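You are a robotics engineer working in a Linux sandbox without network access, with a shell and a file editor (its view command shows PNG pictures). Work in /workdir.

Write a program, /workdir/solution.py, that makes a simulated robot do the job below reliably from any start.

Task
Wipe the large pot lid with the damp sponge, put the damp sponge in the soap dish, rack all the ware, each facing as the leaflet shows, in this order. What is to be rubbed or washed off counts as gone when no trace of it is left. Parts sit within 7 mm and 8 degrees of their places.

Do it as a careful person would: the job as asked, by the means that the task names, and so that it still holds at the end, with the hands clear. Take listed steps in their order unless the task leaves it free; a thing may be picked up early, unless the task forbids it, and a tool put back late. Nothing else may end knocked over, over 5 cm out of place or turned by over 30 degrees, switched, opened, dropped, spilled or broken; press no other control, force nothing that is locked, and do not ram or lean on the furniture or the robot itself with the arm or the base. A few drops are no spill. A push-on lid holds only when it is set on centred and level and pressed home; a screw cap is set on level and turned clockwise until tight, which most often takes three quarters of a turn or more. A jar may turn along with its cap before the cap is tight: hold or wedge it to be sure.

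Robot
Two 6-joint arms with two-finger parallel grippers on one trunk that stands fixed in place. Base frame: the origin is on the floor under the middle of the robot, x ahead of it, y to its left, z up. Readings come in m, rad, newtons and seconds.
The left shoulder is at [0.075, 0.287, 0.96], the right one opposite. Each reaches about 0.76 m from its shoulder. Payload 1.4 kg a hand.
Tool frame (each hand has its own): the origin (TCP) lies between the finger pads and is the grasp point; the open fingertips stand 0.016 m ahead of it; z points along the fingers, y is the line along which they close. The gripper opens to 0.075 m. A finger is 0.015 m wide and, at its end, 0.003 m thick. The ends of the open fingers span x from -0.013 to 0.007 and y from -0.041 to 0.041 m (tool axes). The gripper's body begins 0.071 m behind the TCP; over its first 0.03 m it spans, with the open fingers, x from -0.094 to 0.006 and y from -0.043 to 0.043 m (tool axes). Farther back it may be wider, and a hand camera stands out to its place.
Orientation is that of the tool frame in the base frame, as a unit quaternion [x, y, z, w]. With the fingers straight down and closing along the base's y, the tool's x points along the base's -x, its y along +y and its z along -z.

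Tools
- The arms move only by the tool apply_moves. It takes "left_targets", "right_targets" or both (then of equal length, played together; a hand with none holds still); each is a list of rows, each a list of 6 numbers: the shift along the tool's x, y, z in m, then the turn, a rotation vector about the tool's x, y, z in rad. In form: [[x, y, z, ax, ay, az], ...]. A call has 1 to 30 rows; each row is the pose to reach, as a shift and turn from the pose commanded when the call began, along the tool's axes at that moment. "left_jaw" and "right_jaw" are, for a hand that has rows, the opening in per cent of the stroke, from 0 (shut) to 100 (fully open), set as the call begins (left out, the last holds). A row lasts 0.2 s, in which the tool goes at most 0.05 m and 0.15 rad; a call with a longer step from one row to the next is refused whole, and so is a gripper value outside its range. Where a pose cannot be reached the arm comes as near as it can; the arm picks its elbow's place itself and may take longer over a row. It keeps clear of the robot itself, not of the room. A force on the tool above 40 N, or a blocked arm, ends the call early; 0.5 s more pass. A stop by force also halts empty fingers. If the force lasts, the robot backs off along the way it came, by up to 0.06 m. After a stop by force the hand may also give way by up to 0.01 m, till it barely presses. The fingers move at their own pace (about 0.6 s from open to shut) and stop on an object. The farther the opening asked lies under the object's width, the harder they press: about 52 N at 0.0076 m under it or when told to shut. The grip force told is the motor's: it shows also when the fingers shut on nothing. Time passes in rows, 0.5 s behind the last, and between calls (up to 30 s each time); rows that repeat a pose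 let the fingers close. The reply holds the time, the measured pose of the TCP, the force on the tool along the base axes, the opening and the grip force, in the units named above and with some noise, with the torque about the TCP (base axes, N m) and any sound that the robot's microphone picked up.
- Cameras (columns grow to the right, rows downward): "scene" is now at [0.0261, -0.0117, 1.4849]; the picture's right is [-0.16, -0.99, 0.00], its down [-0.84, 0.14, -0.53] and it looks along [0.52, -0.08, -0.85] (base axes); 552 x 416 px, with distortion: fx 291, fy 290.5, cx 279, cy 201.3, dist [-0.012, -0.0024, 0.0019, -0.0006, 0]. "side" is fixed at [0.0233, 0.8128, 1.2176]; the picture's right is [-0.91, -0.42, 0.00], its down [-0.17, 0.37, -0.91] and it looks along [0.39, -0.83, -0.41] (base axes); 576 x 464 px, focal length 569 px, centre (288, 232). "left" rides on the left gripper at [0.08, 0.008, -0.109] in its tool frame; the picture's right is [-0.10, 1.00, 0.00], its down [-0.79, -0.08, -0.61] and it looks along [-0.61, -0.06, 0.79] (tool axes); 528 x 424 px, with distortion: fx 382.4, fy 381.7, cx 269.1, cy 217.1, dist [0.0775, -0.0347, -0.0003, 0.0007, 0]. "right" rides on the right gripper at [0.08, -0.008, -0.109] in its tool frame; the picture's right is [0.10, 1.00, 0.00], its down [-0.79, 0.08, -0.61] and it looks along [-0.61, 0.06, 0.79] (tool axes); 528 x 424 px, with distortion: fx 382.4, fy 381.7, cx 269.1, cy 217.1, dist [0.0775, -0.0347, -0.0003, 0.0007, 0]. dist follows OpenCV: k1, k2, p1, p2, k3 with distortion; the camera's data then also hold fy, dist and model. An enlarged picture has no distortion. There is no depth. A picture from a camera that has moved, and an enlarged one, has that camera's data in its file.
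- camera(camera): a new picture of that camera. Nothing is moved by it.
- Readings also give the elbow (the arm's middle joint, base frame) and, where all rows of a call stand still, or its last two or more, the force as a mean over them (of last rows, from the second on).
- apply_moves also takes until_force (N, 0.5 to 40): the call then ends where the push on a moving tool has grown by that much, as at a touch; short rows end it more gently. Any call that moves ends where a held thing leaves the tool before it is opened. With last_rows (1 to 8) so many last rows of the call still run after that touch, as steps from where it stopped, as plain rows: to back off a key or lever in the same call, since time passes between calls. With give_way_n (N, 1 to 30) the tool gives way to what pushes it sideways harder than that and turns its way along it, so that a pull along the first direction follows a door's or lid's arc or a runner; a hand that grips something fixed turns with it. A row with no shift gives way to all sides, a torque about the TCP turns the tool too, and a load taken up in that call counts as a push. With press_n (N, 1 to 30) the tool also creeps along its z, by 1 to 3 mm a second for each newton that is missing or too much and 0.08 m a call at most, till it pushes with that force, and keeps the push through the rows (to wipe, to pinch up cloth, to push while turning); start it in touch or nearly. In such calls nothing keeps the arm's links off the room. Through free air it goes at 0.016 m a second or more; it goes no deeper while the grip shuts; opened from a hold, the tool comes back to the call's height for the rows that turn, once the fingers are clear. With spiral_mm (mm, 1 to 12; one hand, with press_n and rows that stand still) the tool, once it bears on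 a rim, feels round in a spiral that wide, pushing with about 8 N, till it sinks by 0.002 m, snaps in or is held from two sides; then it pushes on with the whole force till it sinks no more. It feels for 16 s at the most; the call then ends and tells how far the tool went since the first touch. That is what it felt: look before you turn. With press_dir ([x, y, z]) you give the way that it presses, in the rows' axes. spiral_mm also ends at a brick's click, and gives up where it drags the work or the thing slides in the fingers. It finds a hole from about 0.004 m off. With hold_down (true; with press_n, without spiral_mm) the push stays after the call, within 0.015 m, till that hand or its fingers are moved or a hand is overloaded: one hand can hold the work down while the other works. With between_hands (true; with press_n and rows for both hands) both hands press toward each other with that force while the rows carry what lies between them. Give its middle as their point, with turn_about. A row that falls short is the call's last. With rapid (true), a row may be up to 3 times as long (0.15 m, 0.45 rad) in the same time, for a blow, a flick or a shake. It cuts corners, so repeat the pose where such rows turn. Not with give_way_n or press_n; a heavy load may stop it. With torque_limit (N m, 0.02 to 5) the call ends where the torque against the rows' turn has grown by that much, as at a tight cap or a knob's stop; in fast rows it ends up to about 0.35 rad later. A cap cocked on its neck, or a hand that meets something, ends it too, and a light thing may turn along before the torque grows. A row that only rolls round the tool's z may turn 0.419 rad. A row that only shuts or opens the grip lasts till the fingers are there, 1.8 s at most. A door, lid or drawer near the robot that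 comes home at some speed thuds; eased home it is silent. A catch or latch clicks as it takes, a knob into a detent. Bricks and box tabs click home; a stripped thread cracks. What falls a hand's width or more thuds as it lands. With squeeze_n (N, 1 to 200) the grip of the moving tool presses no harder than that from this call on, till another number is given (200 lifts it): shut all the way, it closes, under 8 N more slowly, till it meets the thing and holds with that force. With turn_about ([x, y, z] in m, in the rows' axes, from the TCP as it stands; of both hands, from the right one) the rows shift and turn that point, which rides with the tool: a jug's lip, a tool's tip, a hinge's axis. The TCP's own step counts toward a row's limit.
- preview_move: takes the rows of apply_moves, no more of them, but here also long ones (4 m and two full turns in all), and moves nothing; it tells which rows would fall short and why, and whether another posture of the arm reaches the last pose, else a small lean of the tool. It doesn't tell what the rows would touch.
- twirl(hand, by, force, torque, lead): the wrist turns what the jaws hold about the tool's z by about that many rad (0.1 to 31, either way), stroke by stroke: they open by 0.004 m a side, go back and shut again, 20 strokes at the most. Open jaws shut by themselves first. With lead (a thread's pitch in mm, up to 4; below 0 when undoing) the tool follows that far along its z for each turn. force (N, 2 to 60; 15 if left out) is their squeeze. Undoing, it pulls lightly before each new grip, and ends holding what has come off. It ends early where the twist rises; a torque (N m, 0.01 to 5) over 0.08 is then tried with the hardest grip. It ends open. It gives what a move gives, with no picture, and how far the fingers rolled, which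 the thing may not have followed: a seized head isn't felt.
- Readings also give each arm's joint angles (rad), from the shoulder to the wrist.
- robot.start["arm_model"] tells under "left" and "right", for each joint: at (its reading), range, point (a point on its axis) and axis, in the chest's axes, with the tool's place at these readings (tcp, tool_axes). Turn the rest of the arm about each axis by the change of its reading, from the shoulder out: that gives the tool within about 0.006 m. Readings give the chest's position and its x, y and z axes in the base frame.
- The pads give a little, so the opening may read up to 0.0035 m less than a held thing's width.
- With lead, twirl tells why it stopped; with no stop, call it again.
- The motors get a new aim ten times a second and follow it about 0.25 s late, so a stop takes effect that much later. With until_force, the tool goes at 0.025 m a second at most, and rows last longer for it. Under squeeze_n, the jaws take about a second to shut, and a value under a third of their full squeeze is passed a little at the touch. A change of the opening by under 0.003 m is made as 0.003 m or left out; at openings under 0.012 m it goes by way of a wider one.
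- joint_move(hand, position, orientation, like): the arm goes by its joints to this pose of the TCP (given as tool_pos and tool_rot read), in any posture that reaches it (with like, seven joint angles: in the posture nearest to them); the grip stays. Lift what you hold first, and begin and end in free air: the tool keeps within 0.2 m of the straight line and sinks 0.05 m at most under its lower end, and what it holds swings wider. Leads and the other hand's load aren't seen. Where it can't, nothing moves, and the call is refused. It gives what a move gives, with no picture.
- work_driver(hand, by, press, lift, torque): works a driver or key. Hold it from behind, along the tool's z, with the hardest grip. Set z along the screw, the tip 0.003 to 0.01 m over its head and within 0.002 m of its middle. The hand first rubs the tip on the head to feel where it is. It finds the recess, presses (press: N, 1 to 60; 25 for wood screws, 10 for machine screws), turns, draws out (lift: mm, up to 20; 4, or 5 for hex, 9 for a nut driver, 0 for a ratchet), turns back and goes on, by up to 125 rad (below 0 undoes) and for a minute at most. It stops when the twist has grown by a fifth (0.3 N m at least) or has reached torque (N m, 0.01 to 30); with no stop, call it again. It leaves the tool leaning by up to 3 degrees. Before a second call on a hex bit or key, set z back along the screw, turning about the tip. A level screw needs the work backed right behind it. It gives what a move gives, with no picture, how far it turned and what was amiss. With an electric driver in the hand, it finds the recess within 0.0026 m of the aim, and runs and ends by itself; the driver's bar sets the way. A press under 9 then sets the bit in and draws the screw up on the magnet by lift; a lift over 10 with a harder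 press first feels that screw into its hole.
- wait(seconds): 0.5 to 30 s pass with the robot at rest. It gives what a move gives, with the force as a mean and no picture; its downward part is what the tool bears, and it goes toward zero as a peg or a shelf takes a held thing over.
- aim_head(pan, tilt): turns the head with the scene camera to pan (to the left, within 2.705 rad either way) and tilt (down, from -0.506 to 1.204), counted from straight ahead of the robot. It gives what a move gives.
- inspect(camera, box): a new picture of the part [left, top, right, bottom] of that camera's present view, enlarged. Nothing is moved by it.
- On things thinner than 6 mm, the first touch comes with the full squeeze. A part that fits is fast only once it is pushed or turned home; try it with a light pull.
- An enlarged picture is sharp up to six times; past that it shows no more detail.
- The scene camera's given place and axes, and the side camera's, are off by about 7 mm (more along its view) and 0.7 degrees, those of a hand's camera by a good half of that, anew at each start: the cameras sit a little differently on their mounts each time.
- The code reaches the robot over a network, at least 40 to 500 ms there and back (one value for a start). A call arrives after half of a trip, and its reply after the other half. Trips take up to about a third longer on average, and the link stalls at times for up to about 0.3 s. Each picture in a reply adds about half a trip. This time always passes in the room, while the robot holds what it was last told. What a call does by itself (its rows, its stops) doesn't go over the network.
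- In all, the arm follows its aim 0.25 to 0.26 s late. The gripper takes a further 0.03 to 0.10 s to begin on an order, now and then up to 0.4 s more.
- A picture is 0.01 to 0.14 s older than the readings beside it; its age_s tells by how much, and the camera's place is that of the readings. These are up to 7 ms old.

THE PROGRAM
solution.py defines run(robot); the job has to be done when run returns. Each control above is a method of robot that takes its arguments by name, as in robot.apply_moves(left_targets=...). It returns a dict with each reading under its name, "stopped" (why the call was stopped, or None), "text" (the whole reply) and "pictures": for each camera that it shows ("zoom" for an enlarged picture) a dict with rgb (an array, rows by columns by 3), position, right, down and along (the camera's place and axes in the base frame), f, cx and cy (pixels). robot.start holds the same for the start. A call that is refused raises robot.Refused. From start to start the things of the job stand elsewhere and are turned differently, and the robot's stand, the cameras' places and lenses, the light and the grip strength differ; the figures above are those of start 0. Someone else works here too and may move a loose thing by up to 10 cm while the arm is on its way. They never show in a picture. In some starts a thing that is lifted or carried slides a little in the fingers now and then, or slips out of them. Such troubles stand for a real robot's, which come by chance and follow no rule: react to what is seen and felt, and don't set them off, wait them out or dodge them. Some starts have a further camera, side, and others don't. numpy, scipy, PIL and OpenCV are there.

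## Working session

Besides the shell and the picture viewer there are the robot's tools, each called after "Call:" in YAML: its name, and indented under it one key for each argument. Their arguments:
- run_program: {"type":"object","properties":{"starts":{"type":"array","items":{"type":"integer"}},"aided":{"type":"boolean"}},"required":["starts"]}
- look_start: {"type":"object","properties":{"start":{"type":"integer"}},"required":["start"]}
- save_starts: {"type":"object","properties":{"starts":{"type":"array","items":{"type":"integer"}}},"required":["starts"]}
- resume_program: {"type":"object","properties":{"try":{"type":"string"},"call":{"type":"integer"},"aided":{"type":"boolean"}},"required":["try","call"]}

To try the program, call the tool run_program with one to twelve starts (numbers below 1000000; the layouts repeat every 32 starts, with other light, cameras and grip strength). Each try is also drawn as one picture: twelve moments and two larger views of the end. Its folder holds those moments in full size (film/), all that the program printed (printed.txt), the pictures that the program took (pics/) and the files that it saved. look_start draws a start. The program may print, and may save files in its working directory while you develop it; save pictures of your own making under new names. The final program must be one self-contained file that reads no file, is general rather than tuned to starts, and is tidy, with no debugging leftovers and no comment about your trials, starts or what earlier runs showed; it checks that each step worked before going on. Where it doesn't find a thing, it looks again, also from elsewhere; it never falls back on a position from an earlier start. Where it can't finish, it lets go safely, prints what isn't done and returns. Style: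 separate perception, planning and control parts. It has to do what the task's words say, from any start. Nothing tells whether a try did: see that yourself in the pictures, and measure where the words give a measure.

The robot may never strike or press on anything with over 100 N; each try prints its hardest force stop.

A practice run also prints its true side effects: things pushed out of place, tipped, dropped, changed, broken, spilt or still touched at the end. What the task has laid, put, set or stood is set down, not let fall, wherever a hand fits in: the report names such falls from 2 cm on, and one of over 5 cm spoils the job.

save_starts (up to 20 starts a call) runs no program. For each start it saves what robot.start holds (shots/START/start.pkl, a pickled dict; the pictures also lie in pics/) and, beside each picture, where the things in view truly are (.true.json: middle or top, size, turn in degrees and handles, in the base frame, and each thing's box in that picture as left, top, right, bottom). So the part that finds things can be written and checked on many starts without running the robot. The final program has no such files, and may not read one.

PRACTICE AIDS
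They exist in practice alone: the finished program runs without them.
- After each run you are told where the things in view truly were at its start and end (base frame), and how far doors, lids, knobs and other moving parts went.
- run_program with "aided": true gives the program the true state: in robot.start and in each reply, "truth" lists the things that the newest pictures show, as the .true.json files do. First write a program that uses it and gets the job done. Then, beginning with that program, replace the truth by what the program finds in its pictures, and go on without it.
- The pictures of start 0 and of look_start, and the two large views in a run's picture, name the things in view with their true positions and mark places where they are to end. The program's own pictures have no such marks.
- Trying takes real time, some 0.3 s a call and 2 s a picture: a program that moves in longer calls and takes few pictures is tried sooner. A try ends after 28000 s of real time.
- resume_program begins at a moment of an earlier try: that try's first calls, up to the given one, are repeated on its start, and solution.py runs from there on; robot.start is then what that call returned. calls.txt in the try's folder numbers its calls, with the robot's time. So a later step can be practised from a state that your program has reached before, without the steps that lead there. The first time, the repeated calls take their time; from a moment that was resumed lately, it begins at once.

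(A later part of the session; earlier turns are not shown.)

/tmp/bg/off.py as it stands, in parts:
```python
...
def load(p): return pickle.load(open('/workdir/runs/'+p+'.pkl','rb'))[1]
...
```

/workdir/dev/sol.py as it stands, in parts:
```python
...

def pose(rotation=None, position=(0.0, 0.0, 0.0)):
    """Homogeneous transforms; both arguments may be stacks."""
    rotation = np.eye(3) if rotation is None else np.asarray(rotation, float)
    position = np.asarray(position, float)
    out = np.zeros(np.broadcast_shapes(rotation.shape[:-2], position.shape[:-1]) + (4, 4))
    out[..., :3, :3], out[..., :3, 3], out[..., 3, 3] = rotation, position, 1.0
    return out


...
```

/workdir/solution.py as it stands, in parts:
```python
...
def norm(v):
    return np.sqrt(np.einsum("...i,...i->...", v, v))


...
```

Call:
run_program:
  starts: [277,194,196,199,201,203,206,211,212,216]

```text
start 277: the program ran to its end; ended at 1635 s after 1146 calls; force stops 0; side effects: none; picture: runs/068_start277/film.png
truly, at the start (base frame, m): 
truly, at the end (base frame, m): damp sponge middle [0.438, 0.026, 0.76]; large pot lid middle [0.797, 0.126, 0.84], turned -111.0 degrees; soap dish top [0.438, 0.025, 0.744], turned -91.0 degrees; dish drainer middle [0.694, 0.013, 0.773], turned -94.0 degrees; small pot lid middle [0.738, 0.13, 0.826], turned 127.0 degrees; steel snack plate middle [0.686, 0.134, 0.827], turned -109.0 degrees; steel snack plate middle [0.586, 0.142, 0.828], turned -91.0 degrees; steel snack plate middle [0.636, 0.138, 0.827], turned -99.0 degrees; steel tea tumbler middle [0.685, -0.085, 0.799], turned 151.0 degrees; steel tea tumbler middle [0.684, -0.164, 0.799], turned 26.0 degrees; steel tea tumbler middle [0.694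, -0.009, 0.799], turned 62.0 degrees; steel chutney bowl middle [0.598, -0.081, 0.774], turned 89.0 degrees; steel chutney bowl middle [0.601, -0.003, 0.774], turned -160.0 degrees; steel chutney bowl middle [0.591, -0.158, 0.774], turned -131.0 degrees; cutlery cup middle [0.778, -0.091, 0.801], turned 65.0 degrees
Trouble: the right arm did not get to its goal, stopped in row 11 (right hand): the held thing left the tool.
The job is done.

start 194: the program ran to its end; ended at 1661 s after 1049 calls; force stops 0; side effects: none; picture: runs/068_start194/film.png
truly, at the start (base frame, m): 
truly, at the end (base frame, m): damp sponge middle [0.413, 0.054, 0.76]; large pot lid middle [0.718, 0.129, 0.841], turned -101.0 degrees; soap dish top [0.415, 0.053, 0.744], turned -91.0 degrees; dish drainer middle [0.626, 0.007, 0.773], turned -89.0 degrees; small pot lid middle [0.659, 0.128, 0.826], turned 75.0 degrees; steel snack plate middle [0.607, 0.127, 0.827], turned 96.0 degrees; steel snack plate middle [0.508, 0.126, 0.828], turned -83.0 degrees; steel snack plate middle [0.557, 0.127, 0.828], turned 88.0 degrees; steel tea tumbler middle [0.627, -0.012, 0.799], turned 145.0 degrees; steel tea tumbler middle [0.629, -0.093, 0.799], turned 163.0 degrees; steel tea tumbler middle [0.63, -0.166, 0.799], turned 145.0 degrees; steel chutney bowl middle [0.539, -0.168, 0.774], turned -128.0 degrees; steel chutney bowl middle [0.536, -0.093, 0.774], turned -150.0 degrees; steel chutney bowl middle [0.534, -0.014, 0.774], turned -170.0 degrees; cutlery cup middle [0.721, -0.09, 0.801], turned -111.0 degrees
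Trouble: there is no way to the place of the tumbler.
Trouble: the bowl is not in the fingers.
Trouble: the fingers do not get round the plate.
Trouble: the plate is not where it was.
Trouble: the fingers do not get round the plate.
The job is done.

start 196: the program ran to its end; ended at 1253 s after 785 calls; force stops 0; side effects: none; picture: runs/068_start196/film.png
truly, at the start (base frame, m): 
truly, at the end (base frame, m): damp sponge middle [0.324, -0.1, 0.76]; large pot lid middle [0.664, -0.036, 0.84], turned 90.0 degrees; soap dish top [0.325, -0.095, 0.744], turned -88.0 degrees; dish drainer middle [0.568, -0.155, 0.773], turned -91.0 degrees; small pot lid middle [0.604, -0.035, 0.826], turned 73.0 degrees; steel snack plate middle [0.552, -0.035, 0.828], turned -92.0 degrees; steel snack plate middle [0.502, -0.034, 0.828], turned -79.0 degrees; steel snack plate middle [0.452, -0.034, 0.828], turned 95.0 degrees; steel tea tumbler middle [0.566, -0.178, 0.799], turned 148.0 degrees; steel tea tumbler middle [0.562, -0.331, 0.799], turned 112.0 degrees; steel tea tumbler middle [0.569, -0.252, 0.799], turned -177.0 degrees; steel chutney bowl middle [0.477, -0.25, 0.774], turned -159.0 degrees; steel chutney bowl middle [0.477, -0.176, 0.774], turned 58.0 degrees; steel chutney bowl middle [0.474, -0.329, 0.774], turned -110.0 degrees; cutlery cup middle [0.66, -0.254, 0.801], turned -114.0 degrees
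The job is done.

start 199: the program ran to its end; ended at 1774 s after 930 calls; force stops 0; side effects: none; picture: runs/068_start199/film.png
truly, at the start (base frame, m): 
truly, at the end (base frame, m): damp sponge middle [0.374, 0.019, 0.76]; large pot lid middle [0.691, 0.127, 0.84], turned 45.0 degrees; soap dish top [0.372, 0.018, 0.744], turned -88.0 degrees; dish drainer middle [0.593, 0.009, 0.773], turned -92.0 degrees; small pot lid middle [0.631, 0.128, 0.826], turned -92.0 degrees; steel snack plate middle [0.58, 0.129, 0.827], turned -107.0 degrees; steel snack plate middle [0.529, 0.131, 0.828], turned -114.0 degrees; steel snack plate middle [0.48, 0.132, 0.828], turned -59.0 degrees; steel tea tumbler middle [0.589, -0.166, 0.799], turned 173.0 degrees; steel tea tumbler middle [0.594, -0.01, 0.799], turned 141.0 degrees; steel tea tumbler middle [0.59, -0.087, 0.799], turned 147.0 degrees; steel chutney bowl middle [0.503, -0.011, 0.774], turned -164.0 degrees; steel chutney bowl middle [0.496, -0.16, 0.774], turned 71.0 degrees; steel chutney bowl middle [0.501, -0.087, 0.774], turned -178.0 degrees; cutlery cup middle [0.684, -0.092, 0.801], turned 13.0 degrees
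Trouble: the large lid is not where it was.
Trouble: the right arm did not get to its goal, stopped in row 17 (right hand): the held thing left the tool.
Trouble: the left arm did not get to its goal, stopped in row 5 (left hand): the held thing left the tool.
The job is done.

start 201: the program ran to its end; ended at 1342 s after 992 calls; force stops 0; side effects: none; picture: runs/068_start201/film.png
truly, at the start (base frame, m): 
truly, at the end (base frame, m): damp sponge middle [0.315, -0.027, 0.76]; large pot lid middle [0.656, 0.047, 0.841], turned -108.0 degrees; soap dish top [0.316, -0.024, 0.744], turned -94.0 degrees; dish drainer middle [0.559, -0.071, 0.773], turned -91.0 degrees; small pot lid middle [0.595, 0.048, 0.826], turned 93.0 degrees; steel snack plate middle [0.545, 0.049, 0.828], turned 90.0 degrees; steel snack plate middle [0.444, 0.051, 0.828], turned 79.0 degrees; steel snack plate middle [0.494, 0.05, 0.827], turned 81.0 degrees; steel tea tumbler middle [0.559, -0.169, 0.799], turned 126.0 degrees; steel tea tumbler middle [0.561, -0.091, 0.799], turned -43.0 degrees; steel tea tumbler middle [0.554, -0.247, 0.799], turned 168.0 degrees; steel chutney bowl middle [0.468, -0.089, 0.774], turned 91.0 degrees; steel chutney bowl middle [0.467, -0.166, 0.774], turned 78.0 degrees; steel chutney bowl middle [0.464, -0.243, 0.774], turned 133.0 degrees; cutlery cup middle [0.649, -0.171, 0.801], turned -145.0 degrees
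Trouble: the right arm did not get to its goal, stopped in row 6 (right hand): the held thing left the tool.
The job is done.

start 203: the program ran to its end; ended at 1387 s after 837 calls; force stops 0; side effects: none; picture: runs/068_start203/film.png
truly, at the start (base frame, m): 
truly, at the end (base frame, m): damp sponge middle [0.383, 0.041, 0.76]; large pot lid middle [0.722, 0.115, 0.84], turned -73.0 degrees; soap dish top [0.384, 0.038, 0.744], turned -94.0 degrees; dish drainer middle [0.628, -0.006, 0.773], turned -89.0 degrees; small pot lid middle [0.662, 0.115, 0.826], turned 90.0 degrees; steel snack plate middle [0.61, 0.114, 0.828], turned 85.0 degrees; steel snack plate middle [0.56, 0.113, 0.827], turned -88.0 degrees; steel snack plate middle [0.51, 0.113, 0.827], turned -132.0 degrees; steel tea tumbler middle [0.632, -0.182, 0.799], turned -177.0 degrees; steel tea tumbler middle [0.632, -0.106, 0.799], turned 179.0 degrees; steel tea tumbler middle [0.631, -0.026, 0.799], turned 21.0 degrees; steel chutney bowl middle [0.54, -0.182, 0.774], turned 75.0 degrees; steel chutney bowl middle [0.539, -0.027, 0.774], turned 117.0 degrees; steel chutney bowl middle [0.539, -0.104, 0.774], turned -133.0 degrees; cutlery cup middle [0.723, -0.104, 0.801], turned -14.0 degrees
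Trouble: the right arm did not get to its goal, stopped in row 10 (right hand): the held thing left the tool.
The job is done.

start 206: the program ran to its end; ended at 1260 s after 974 calls; force stops 0; side effects: none; picture: runs/068_start206/film.png
truly, at the start (base frame, m): 
truly, at the end (base frame, m): damp sponge middle [0.375, -0.039, 0.76]; large pot lid middle [0.741, 0.015, 0.841], turned 92.0 degrees; soap dish top [0.375, -0.041, 0.744], turned -82.0 degrees; dish drainer middle [0.636, -0.096, 0.773], turned -95.0 degrees; small pot lid middle [0.682, 0.021, 0.826], turned 89.0 degrees; steel snack plate middle [0.63, 0.025, 0.828], turned -124.0 degrees; steel snack plate middle [0.58, 0.03, 0.828], turned -82.0 degrees; steel snack plate middle [0.53, 0.034, 0.828], turned 63.0 degrees; steel tea tumbler middle [0.635, -0.116, 0.799], turned 100.0 degrees; steel tea tumbler middle [0.624, -0.27, 0.799], turned 141.0 degrees; steel tea tumbler middle [0.63, -0.192, 0.799], turned -151.0 degrees; steel chutney bowl middle [0.527, -0.265, 0.774], turned 84.0 degrees; steel chutney bowl middle [0.543, -0.11, 0.774], turned 29.0 degrees; steel chutney bowl middle [0.538, -0.186, 0.774], turned 85.0 degrees; cutlery cup middle [0.718, -0.202, 0.801], turned 100.0 degrees
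Trouble: there is no way to the place of the small lid.
The job is done.

start 211: the program ran to its end; ended at 1102 s after 897 calls; force stops 0; side effects: none; picture: runs/068_start211/film.png
truly, at the start (base frame, m): 
truly, at the end (base frame, m): damp sponge middle [0.306, -0.02, 0.76]; large pot lid middle [0.645, 0.053, 0.84], turned -75.0 degrees; soap dish top [0.308, -0.018, 0.744], turned 81.0 degrees; dish drainer middle [0.551, -0.067, 0.773], turned -90.0 degrees; small pot lid middle [0.586, 0.053, 0.826], turned -92.0 degrees; steel snack plate middle [0.534, 0.053, 0.828], turned 85.0 degrees; steel snack plate middle [0.484, 0.053, 0.827], turned 95.0 degrees; steel snack plate middle [0.434, 0.053, 0.828], turned 78.0 degrees; steel tea tumbler middle [0.552, -0.241, 0.799], turned 136.0 degrees; steel tea tumbler middle [0.552, -0.164, 0.799], turned 40.0 degrees; steel tea tumbler middle [0.551, -0.09, 0.799], turned 129.0 degrees; steel chutney bowl middle [0.457, -0.242, 0.774], turned -49.0 degrees; steel chutney bowl middle [0.459, -0.165, 0.774], turned 68.0 degrees; steel chutney bowl middle [0.459, -0.09, 0.774], turned -151.0 degrees; cutlery cup middle [0.644, -0.166, 0.801], turned 79.0 degrees
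The job is done.

start 212: the program ran to its end; ended at 1151 s after 806 calls; force stops 0; side effects: none; picture: runs/068_start212/film.png
truly, at the start (base frame, m): 
truly, at the end (base frame, m): damp sponge middle [0.345, 0.079, 0.76]; large pot lid middle [0.684, 0.168, 0.841], turned 107.0 degrees; soap dish top [0.345, 0.077, 0.744], turned -100.0 degrees; dish drainer middle [0.597, 0.042, 0.773], turned -86.0 degrees; small pot lid middle [0.624, 0.164, 0.826], turned 64.0 degrees; steel snack plate middle [0.573, 0.16, 0.828], turned -90.0 degrees; steel snack plate middle [0.523, 0.157, 0.828], turned -68.0 degrees; steel snack plate middle [0.473, 0.154, 0.828], turned 93.0 degrees; steel tea tumbler middle [0.608, -0.134, 0.799], turned 99.0 degrees; steel tea tumbler middle [0.6, 0.018, 0.799], turned 120.0 degrees; steel tea tumbler middle [0.604, -0.057, 0.799], turned 163.0 degrees; steel chutney bowl middle [0.517, -0.137, 0.774], turned -164.0 degrees; steel chutney bowl middle [0.507, 0.017, 0.774], turned 55.0 degrees; steel chutney bowl middle [0.513, -0.061, 0.774], turned -160.0 degrees; cutlery cup middle [0.696, -0.051, 0.801], turned 5.0 degrees
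Trouble: the bowl is not in the fingers.
The job is done.

start 216: the program ran to its end; ended at 1398 s after 794 calls; force stops 0; side effects: none; picture: runs/068_start216/film.png
truly, at the start (base frame, m): 
truly, at the end (base frame, m): damp sponge middle [0.378, 0.071, 0.76]; large pot lid middle [0.7, 0.115, 0.84], turned 49.0 degrees; soap dish top [0.377, 0.073, 0.744], turned 0.0 degrees; dish drainer middle [0.608, -0.007, 0.773], turned -89.0 degrees; small pot lid middle [0.64, 0.114, 0.826], turned 72.0 degrees; steel snack plate middle [0.588, 0.113, 0.828], turned 98.0 degrees; steel snack plate middle [0.538, 0.112, 0.827], turned -81.0 degrees; steel snack plate middle [0.488, 0.111, 0.828], turned -87.0 degrees; steel tea tumbler middle [0.612, -0.107, 0.799], turned 30.0 degrees; steel tea tumbler middle [0.61, -0.03, 0.799], turned 137.0 degrees; steel tea tumbler middle [0.613, -0.184, 0.799], turned 138.0 degrees; steel chutney bowl middle [0.52, -0.105, 0.774], turned -160.0 degrees; steel chutney bowl middle [0.518, -0.028, 0.774], turned 46.0 degrees; steel chutney bowl middle [0.521, -0.182, 0.774], turned -122.0 degrees; cutlery cup middle [0.703, -0.103, 0.801], turned 39.0 degrees
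Trouble: the small lid is not where it was.
The job is done.
```

```bash
cd /workdir; export OMP_NUM_THREADS=1; cmp solution.py runs/068_start277/solution.py && echo same; python3 dev/lids.py 068; ls runs/068_start277/film; python3 - <<'P'
import numpy as np, cv2, glob
D={277:((.694,.013,-94),[(.685,-.085),(.684,-.164),(.694,-.009),(.598,-.081),(.601,-.003),(.591,-.158),(.778,-.091)],[(.797,.126),(.738,.13),(.686,.134),(.586,.142),(.636,.138)],(.438,.026,.438,.025)),
194:((.626,.007,-89),[(.627,-.012),(.629,-.093),(.63,-.166),(.539,-.168),(.536,-.093),(.534,-.014),(.721,-.09)],[(.718,.129),(.659,.128),(.607,.127),(.508,.126),(.557,.127)],(.413,.054,.415,.053)),
196:((.568,-.155,-91),[(.566,-.178),(.562,-.331),(.569,-.252),(.477,-.25),(.477,-.176),(.474,-.329),(.66,-.254)],[(.664,-.036),(.604,-.035),(.552,-.035),(.502,-.034),(.452,-.034)],(.324,-.1,.325,-.095)),
199:((.593,.009,-92),[(.589,-.166),(.594,-.01),(.59,-.087),(.503,-.011),(.496,-.16),(.501,-.087),(.684,-.092)],[(.691,.127),(.631,.128),(.58,.129),(.529,.131),(.48,.132)],(.374,.019,.372,.018)),
201:((.559,-.071,-91),[(.559,-.169),(.561,-.091),(.554,-.247),(.468,-.089),(.467,-.166),(.464,-.243),(.649,-.171)],[(.656,.047),(.595,.048),(.545,.049),(.444,.051),(.494,.05)],(.315,-.027,.316,-.024)),
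203:((.628,-.006,-89),[(.632,-.182),(.632,-.106),(.631,-.026),(.54,-.182),(.539,-.027),(.539,-.104),(.723,-.104)],[(.722,.115),(.662,.115),(.61,.114),(.56,.113),(.51,.113)],(.383,.041,.384,.038)),
206:((.636,-.096,-95),[(.635,-.116),(.624,-.27),(.63,-.192),(.527,-.265),(.543,-.11),(.538,-.186),(.718,-.202)],[(.741,.015),(.682,.021),(.63,.025),(.58,.03),(.53,.034)],(.375,-.039,.375,-.041)),
211:((.551,-.067,-90),[(.552,-.241),(.552,-.164),(.551,-.09),(.457,-.242),(.459,-.165),(.459,-.09),(.644,-.166)],[(.645,.053),(.586,.053),(.534,.053),(.484,.053),(.434,.053)],(.306,-.02,.308,-.018)),
212:((.597,.042,-86),[(.608,-.134),(.6,.018),(.604,-.057),(.517,-.137),(.507,.017),(.513,-.061),(.696,-.051)],[(.684,.168),(.624,.164),(.573,.16),(.523,.157),(.473,.154)],(.345,.079,.345,.077)),
216:((.608,-.007,-89),[(.612,-.107),(.61,-.03),(.613,-.184),(.52,-.105),(.518,-.028),(.521,-.182),(.703,-.103)],[(.7,.115),(.64,.114),(.588,.113),(.538,.112),(.488,.111)],(.378,.071,.377,.073))}
P=np.array([(x,y) for x in (0,-.0925) for y in (-.0209,-.0981,-.1753)]+[(.0922,-.0981)])
for s,((x,y,t),c,f,sp) in D.items():
    a=np.radians(t+90); R=np.array([[np.cos(a),-np.sin(a)],[np.sin(a),np.cos(a)]])
    c=(np.array(c)-(x,y))@R; f=(np.array(f)-(x,y))@R
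    print(s,'cups worst %.1f'%(1000*np.linalg.norm(c[:,None]-P,axis=2).min(1).max()),'slots along %.1f'%(1000*abs(f[:,1]-.121).max()),'x',np.round(1000*np.sort(f[:,0])[::-1]),'sponge %.1f'%(1000*np.hypot(sp[0]-sp[2],sp[1]-sp[3])))
P
python3 - <<'P'
import cv2,numpy as np
im=cv2.imread('/workdir/runs/068_start277/film.png'); print(im.shape)
P
```

```text
same
00_0s.png
01_50s.png
02_100s.png
03_170s.png
04_267s.png
05_369s.png
06_569s.png
07_768s.png
08_948s.png
09_1170s.png
10_1368s.png
11_1635s.png
277 cups worst 4.1 slots along 1.2 x [  95.   36.  -16.  -67. -117.] sponge 1.0
194 cups worst 3.1 slots along 0.7 x [  94.   35.  -17.  -67. -116.] sponge 2.2
196 cups worst 3.5 slots along 2.0 x [  94.   34.  -18.  -68. -118.] sponge 5.1
199 cups worst 4.0 slots along 2.0 x [  94.   34.  -17.  -68. -117.] sponge 2.2
201 cups worst 2.6 slots along 1.4 x [  95.   34.  -16.  -67. -117.] sponge 3.2
203 cups worst 3.5 slots along 1.7 x [  96.   36.  -16.  -66. -116.] sponge 3.2
206 cups worst 3.3 slots along 1.3 x [  95.   36.  -17.  -67. -117.] sponge 2.0
211 cups worst 2.2 slots along 1.0 x [  94.   35.  -17.  -67. -117.] sponge 2.8
212 cups worst 3.5 slots along 1.6 x [  96.   35.  -16.  -66. -116.] sponge 2.0
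216 cups worst 3.3 slots along 0.9 x [  94.   34.  -18.  -68. -118.] sponge 2.2
(1000, 1280, 3)
```

View /workdir/pics/lids.png

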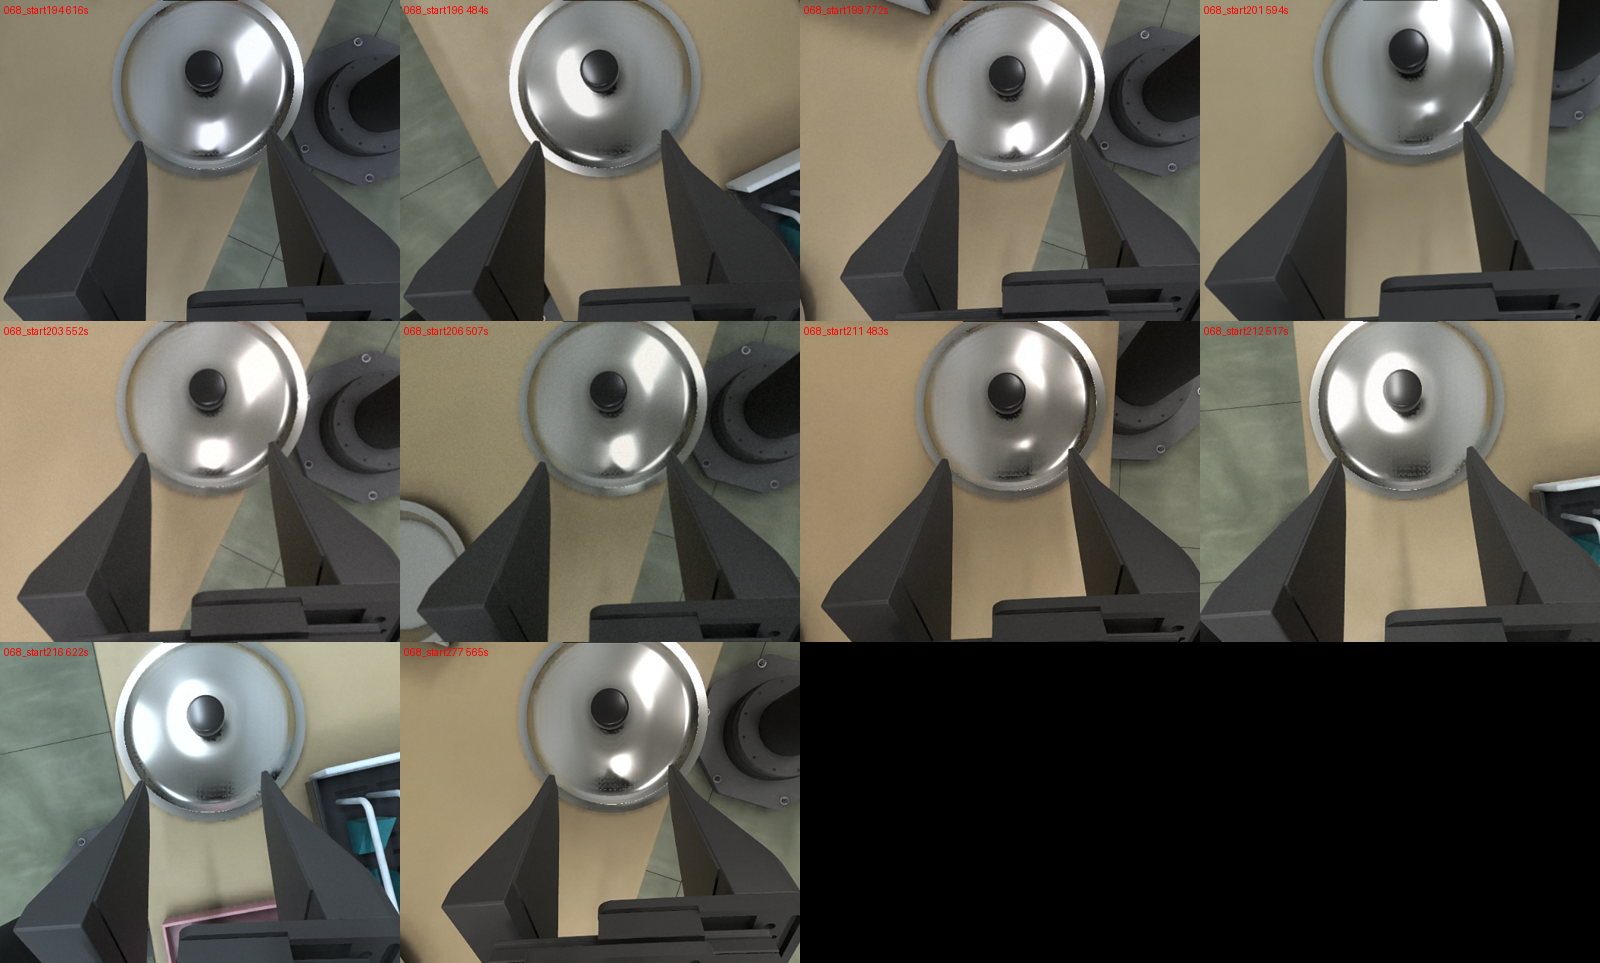

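View /workdir/runs/068_start277/film.png

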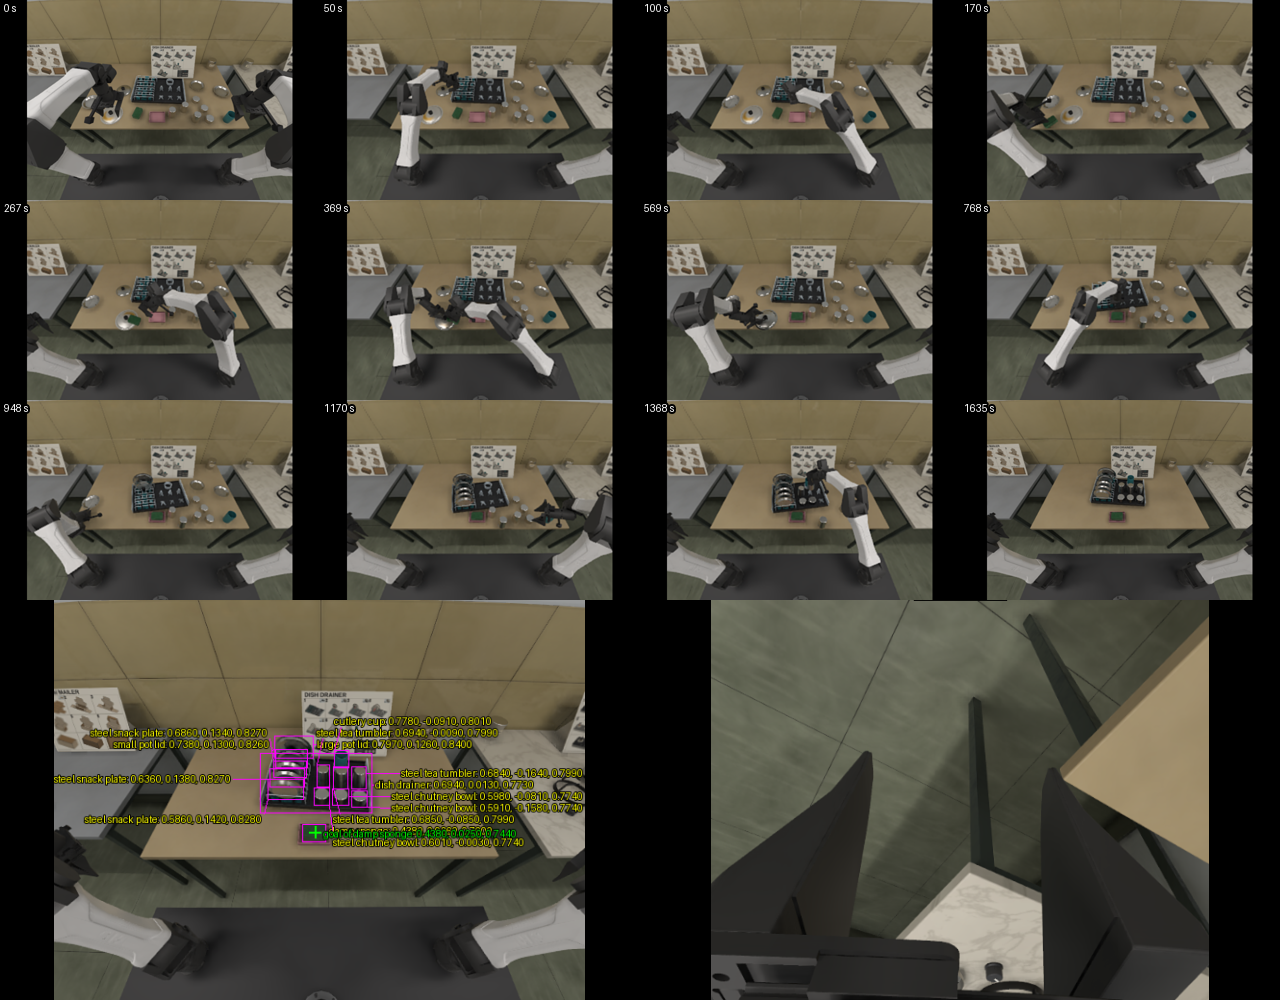

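```bash
cd /workdir; export OMP_NUM_THREADS=1; python3 - <<'P'
import cv2,numpy as np,glob,json,os
C={277:(.694,.013),194:(.626,.007),196:(.568,-.155),199:(.593,.009),201:(.559,-.071),203:(.628,-.006),206:(.636,-.096),211:(.551,-.067),212:(.597,.042),216:(.608,-.007)}
out=[]
for s,(x,y) in C.items():
    fs=sorted(glob.glob(f'runs/068_start{s}/pics/*_zoom.png'),key=lambda f:int(os.path.basename(f).split('_')[0]))
    n=[int(os.path.basename(f).split('_')[0]) for f in fs]; fs=fs[-18:]
    im=np.zeros((440,440,3),np.uint8)
    for f in fs:
        j=json.load(open(f[:-4]+'.json')); R=np.array([j['right'],j['down'],j['along']]); K=np.array([[j['f'],0,j['cx']],[0,j['f'],j['cy']],[0,0,1]])
        a=np.array([x-0.06,y,0.78])-j['position']; a/=np.linalg.norm(a); r=np.cross(a,[0,0,1]); r/=np.linalg.norm(r); V=np.array([r,np.cross(a,r),a])
        H=np.array([[760,0,220],[0,760,205],[0,0,1]])@V@R.T@np.linalg.inv(K); p=cv2.imread(f)
        m=cv2.warpPerspective(np.ones(p.shape[:2],np.uint8)*255,H,(440,440))==255; im[m]=cv2.warpPerspective(p,H,(440,440))[m]
    cv2.putText(im,f'{s} pic {n[-1]}',(4,16),0,0.55,(0,0,255),1,cv2.LINE_AA); out.append(im)
out+=[out[0]*0]*2
cv2.imwrite('pics/ends068.png',np.vstack([np.hstack(out[i:i+4]) for i in (0,4,8)]))
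P
```

```text
(no output)
```

View /workdir/pics/ends068.png

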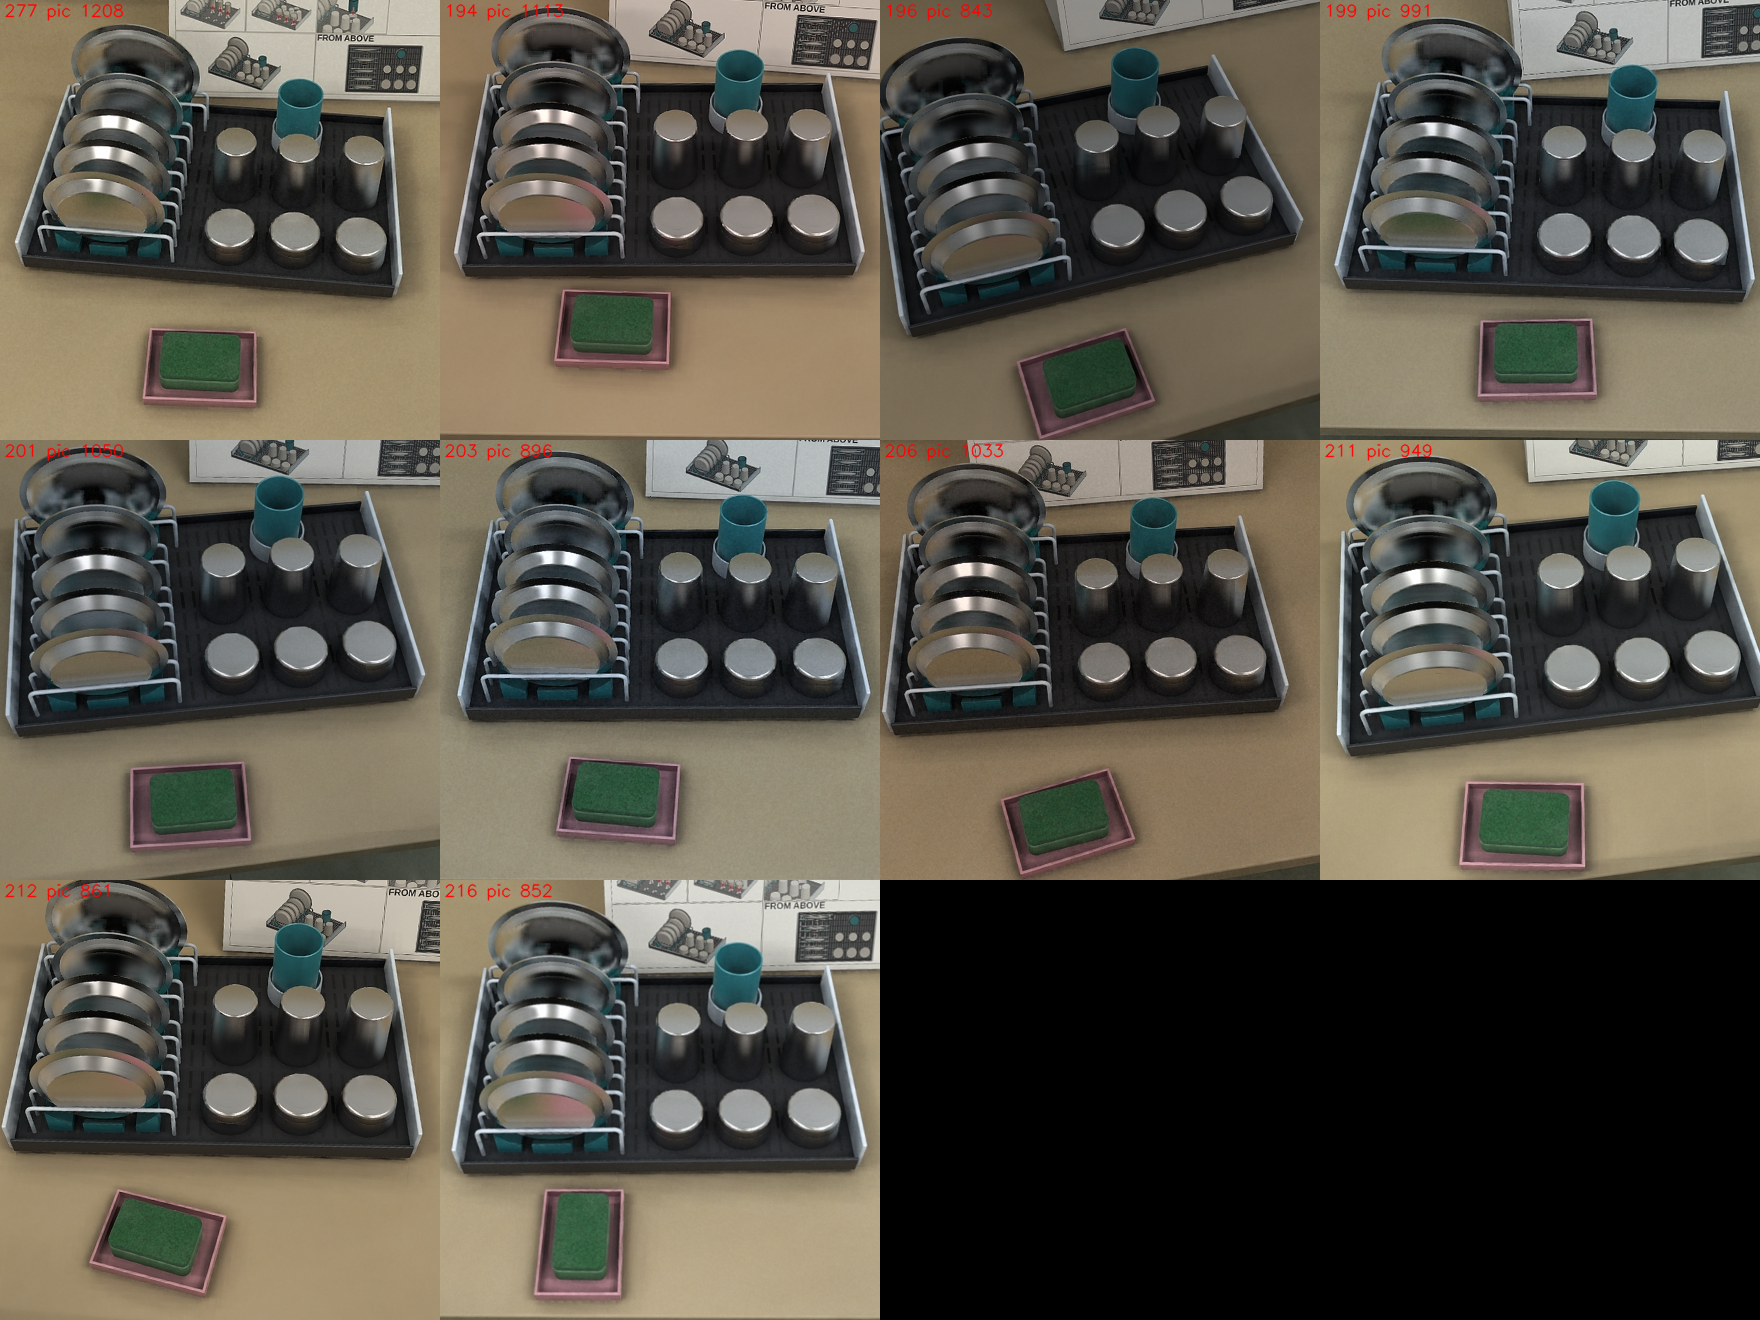

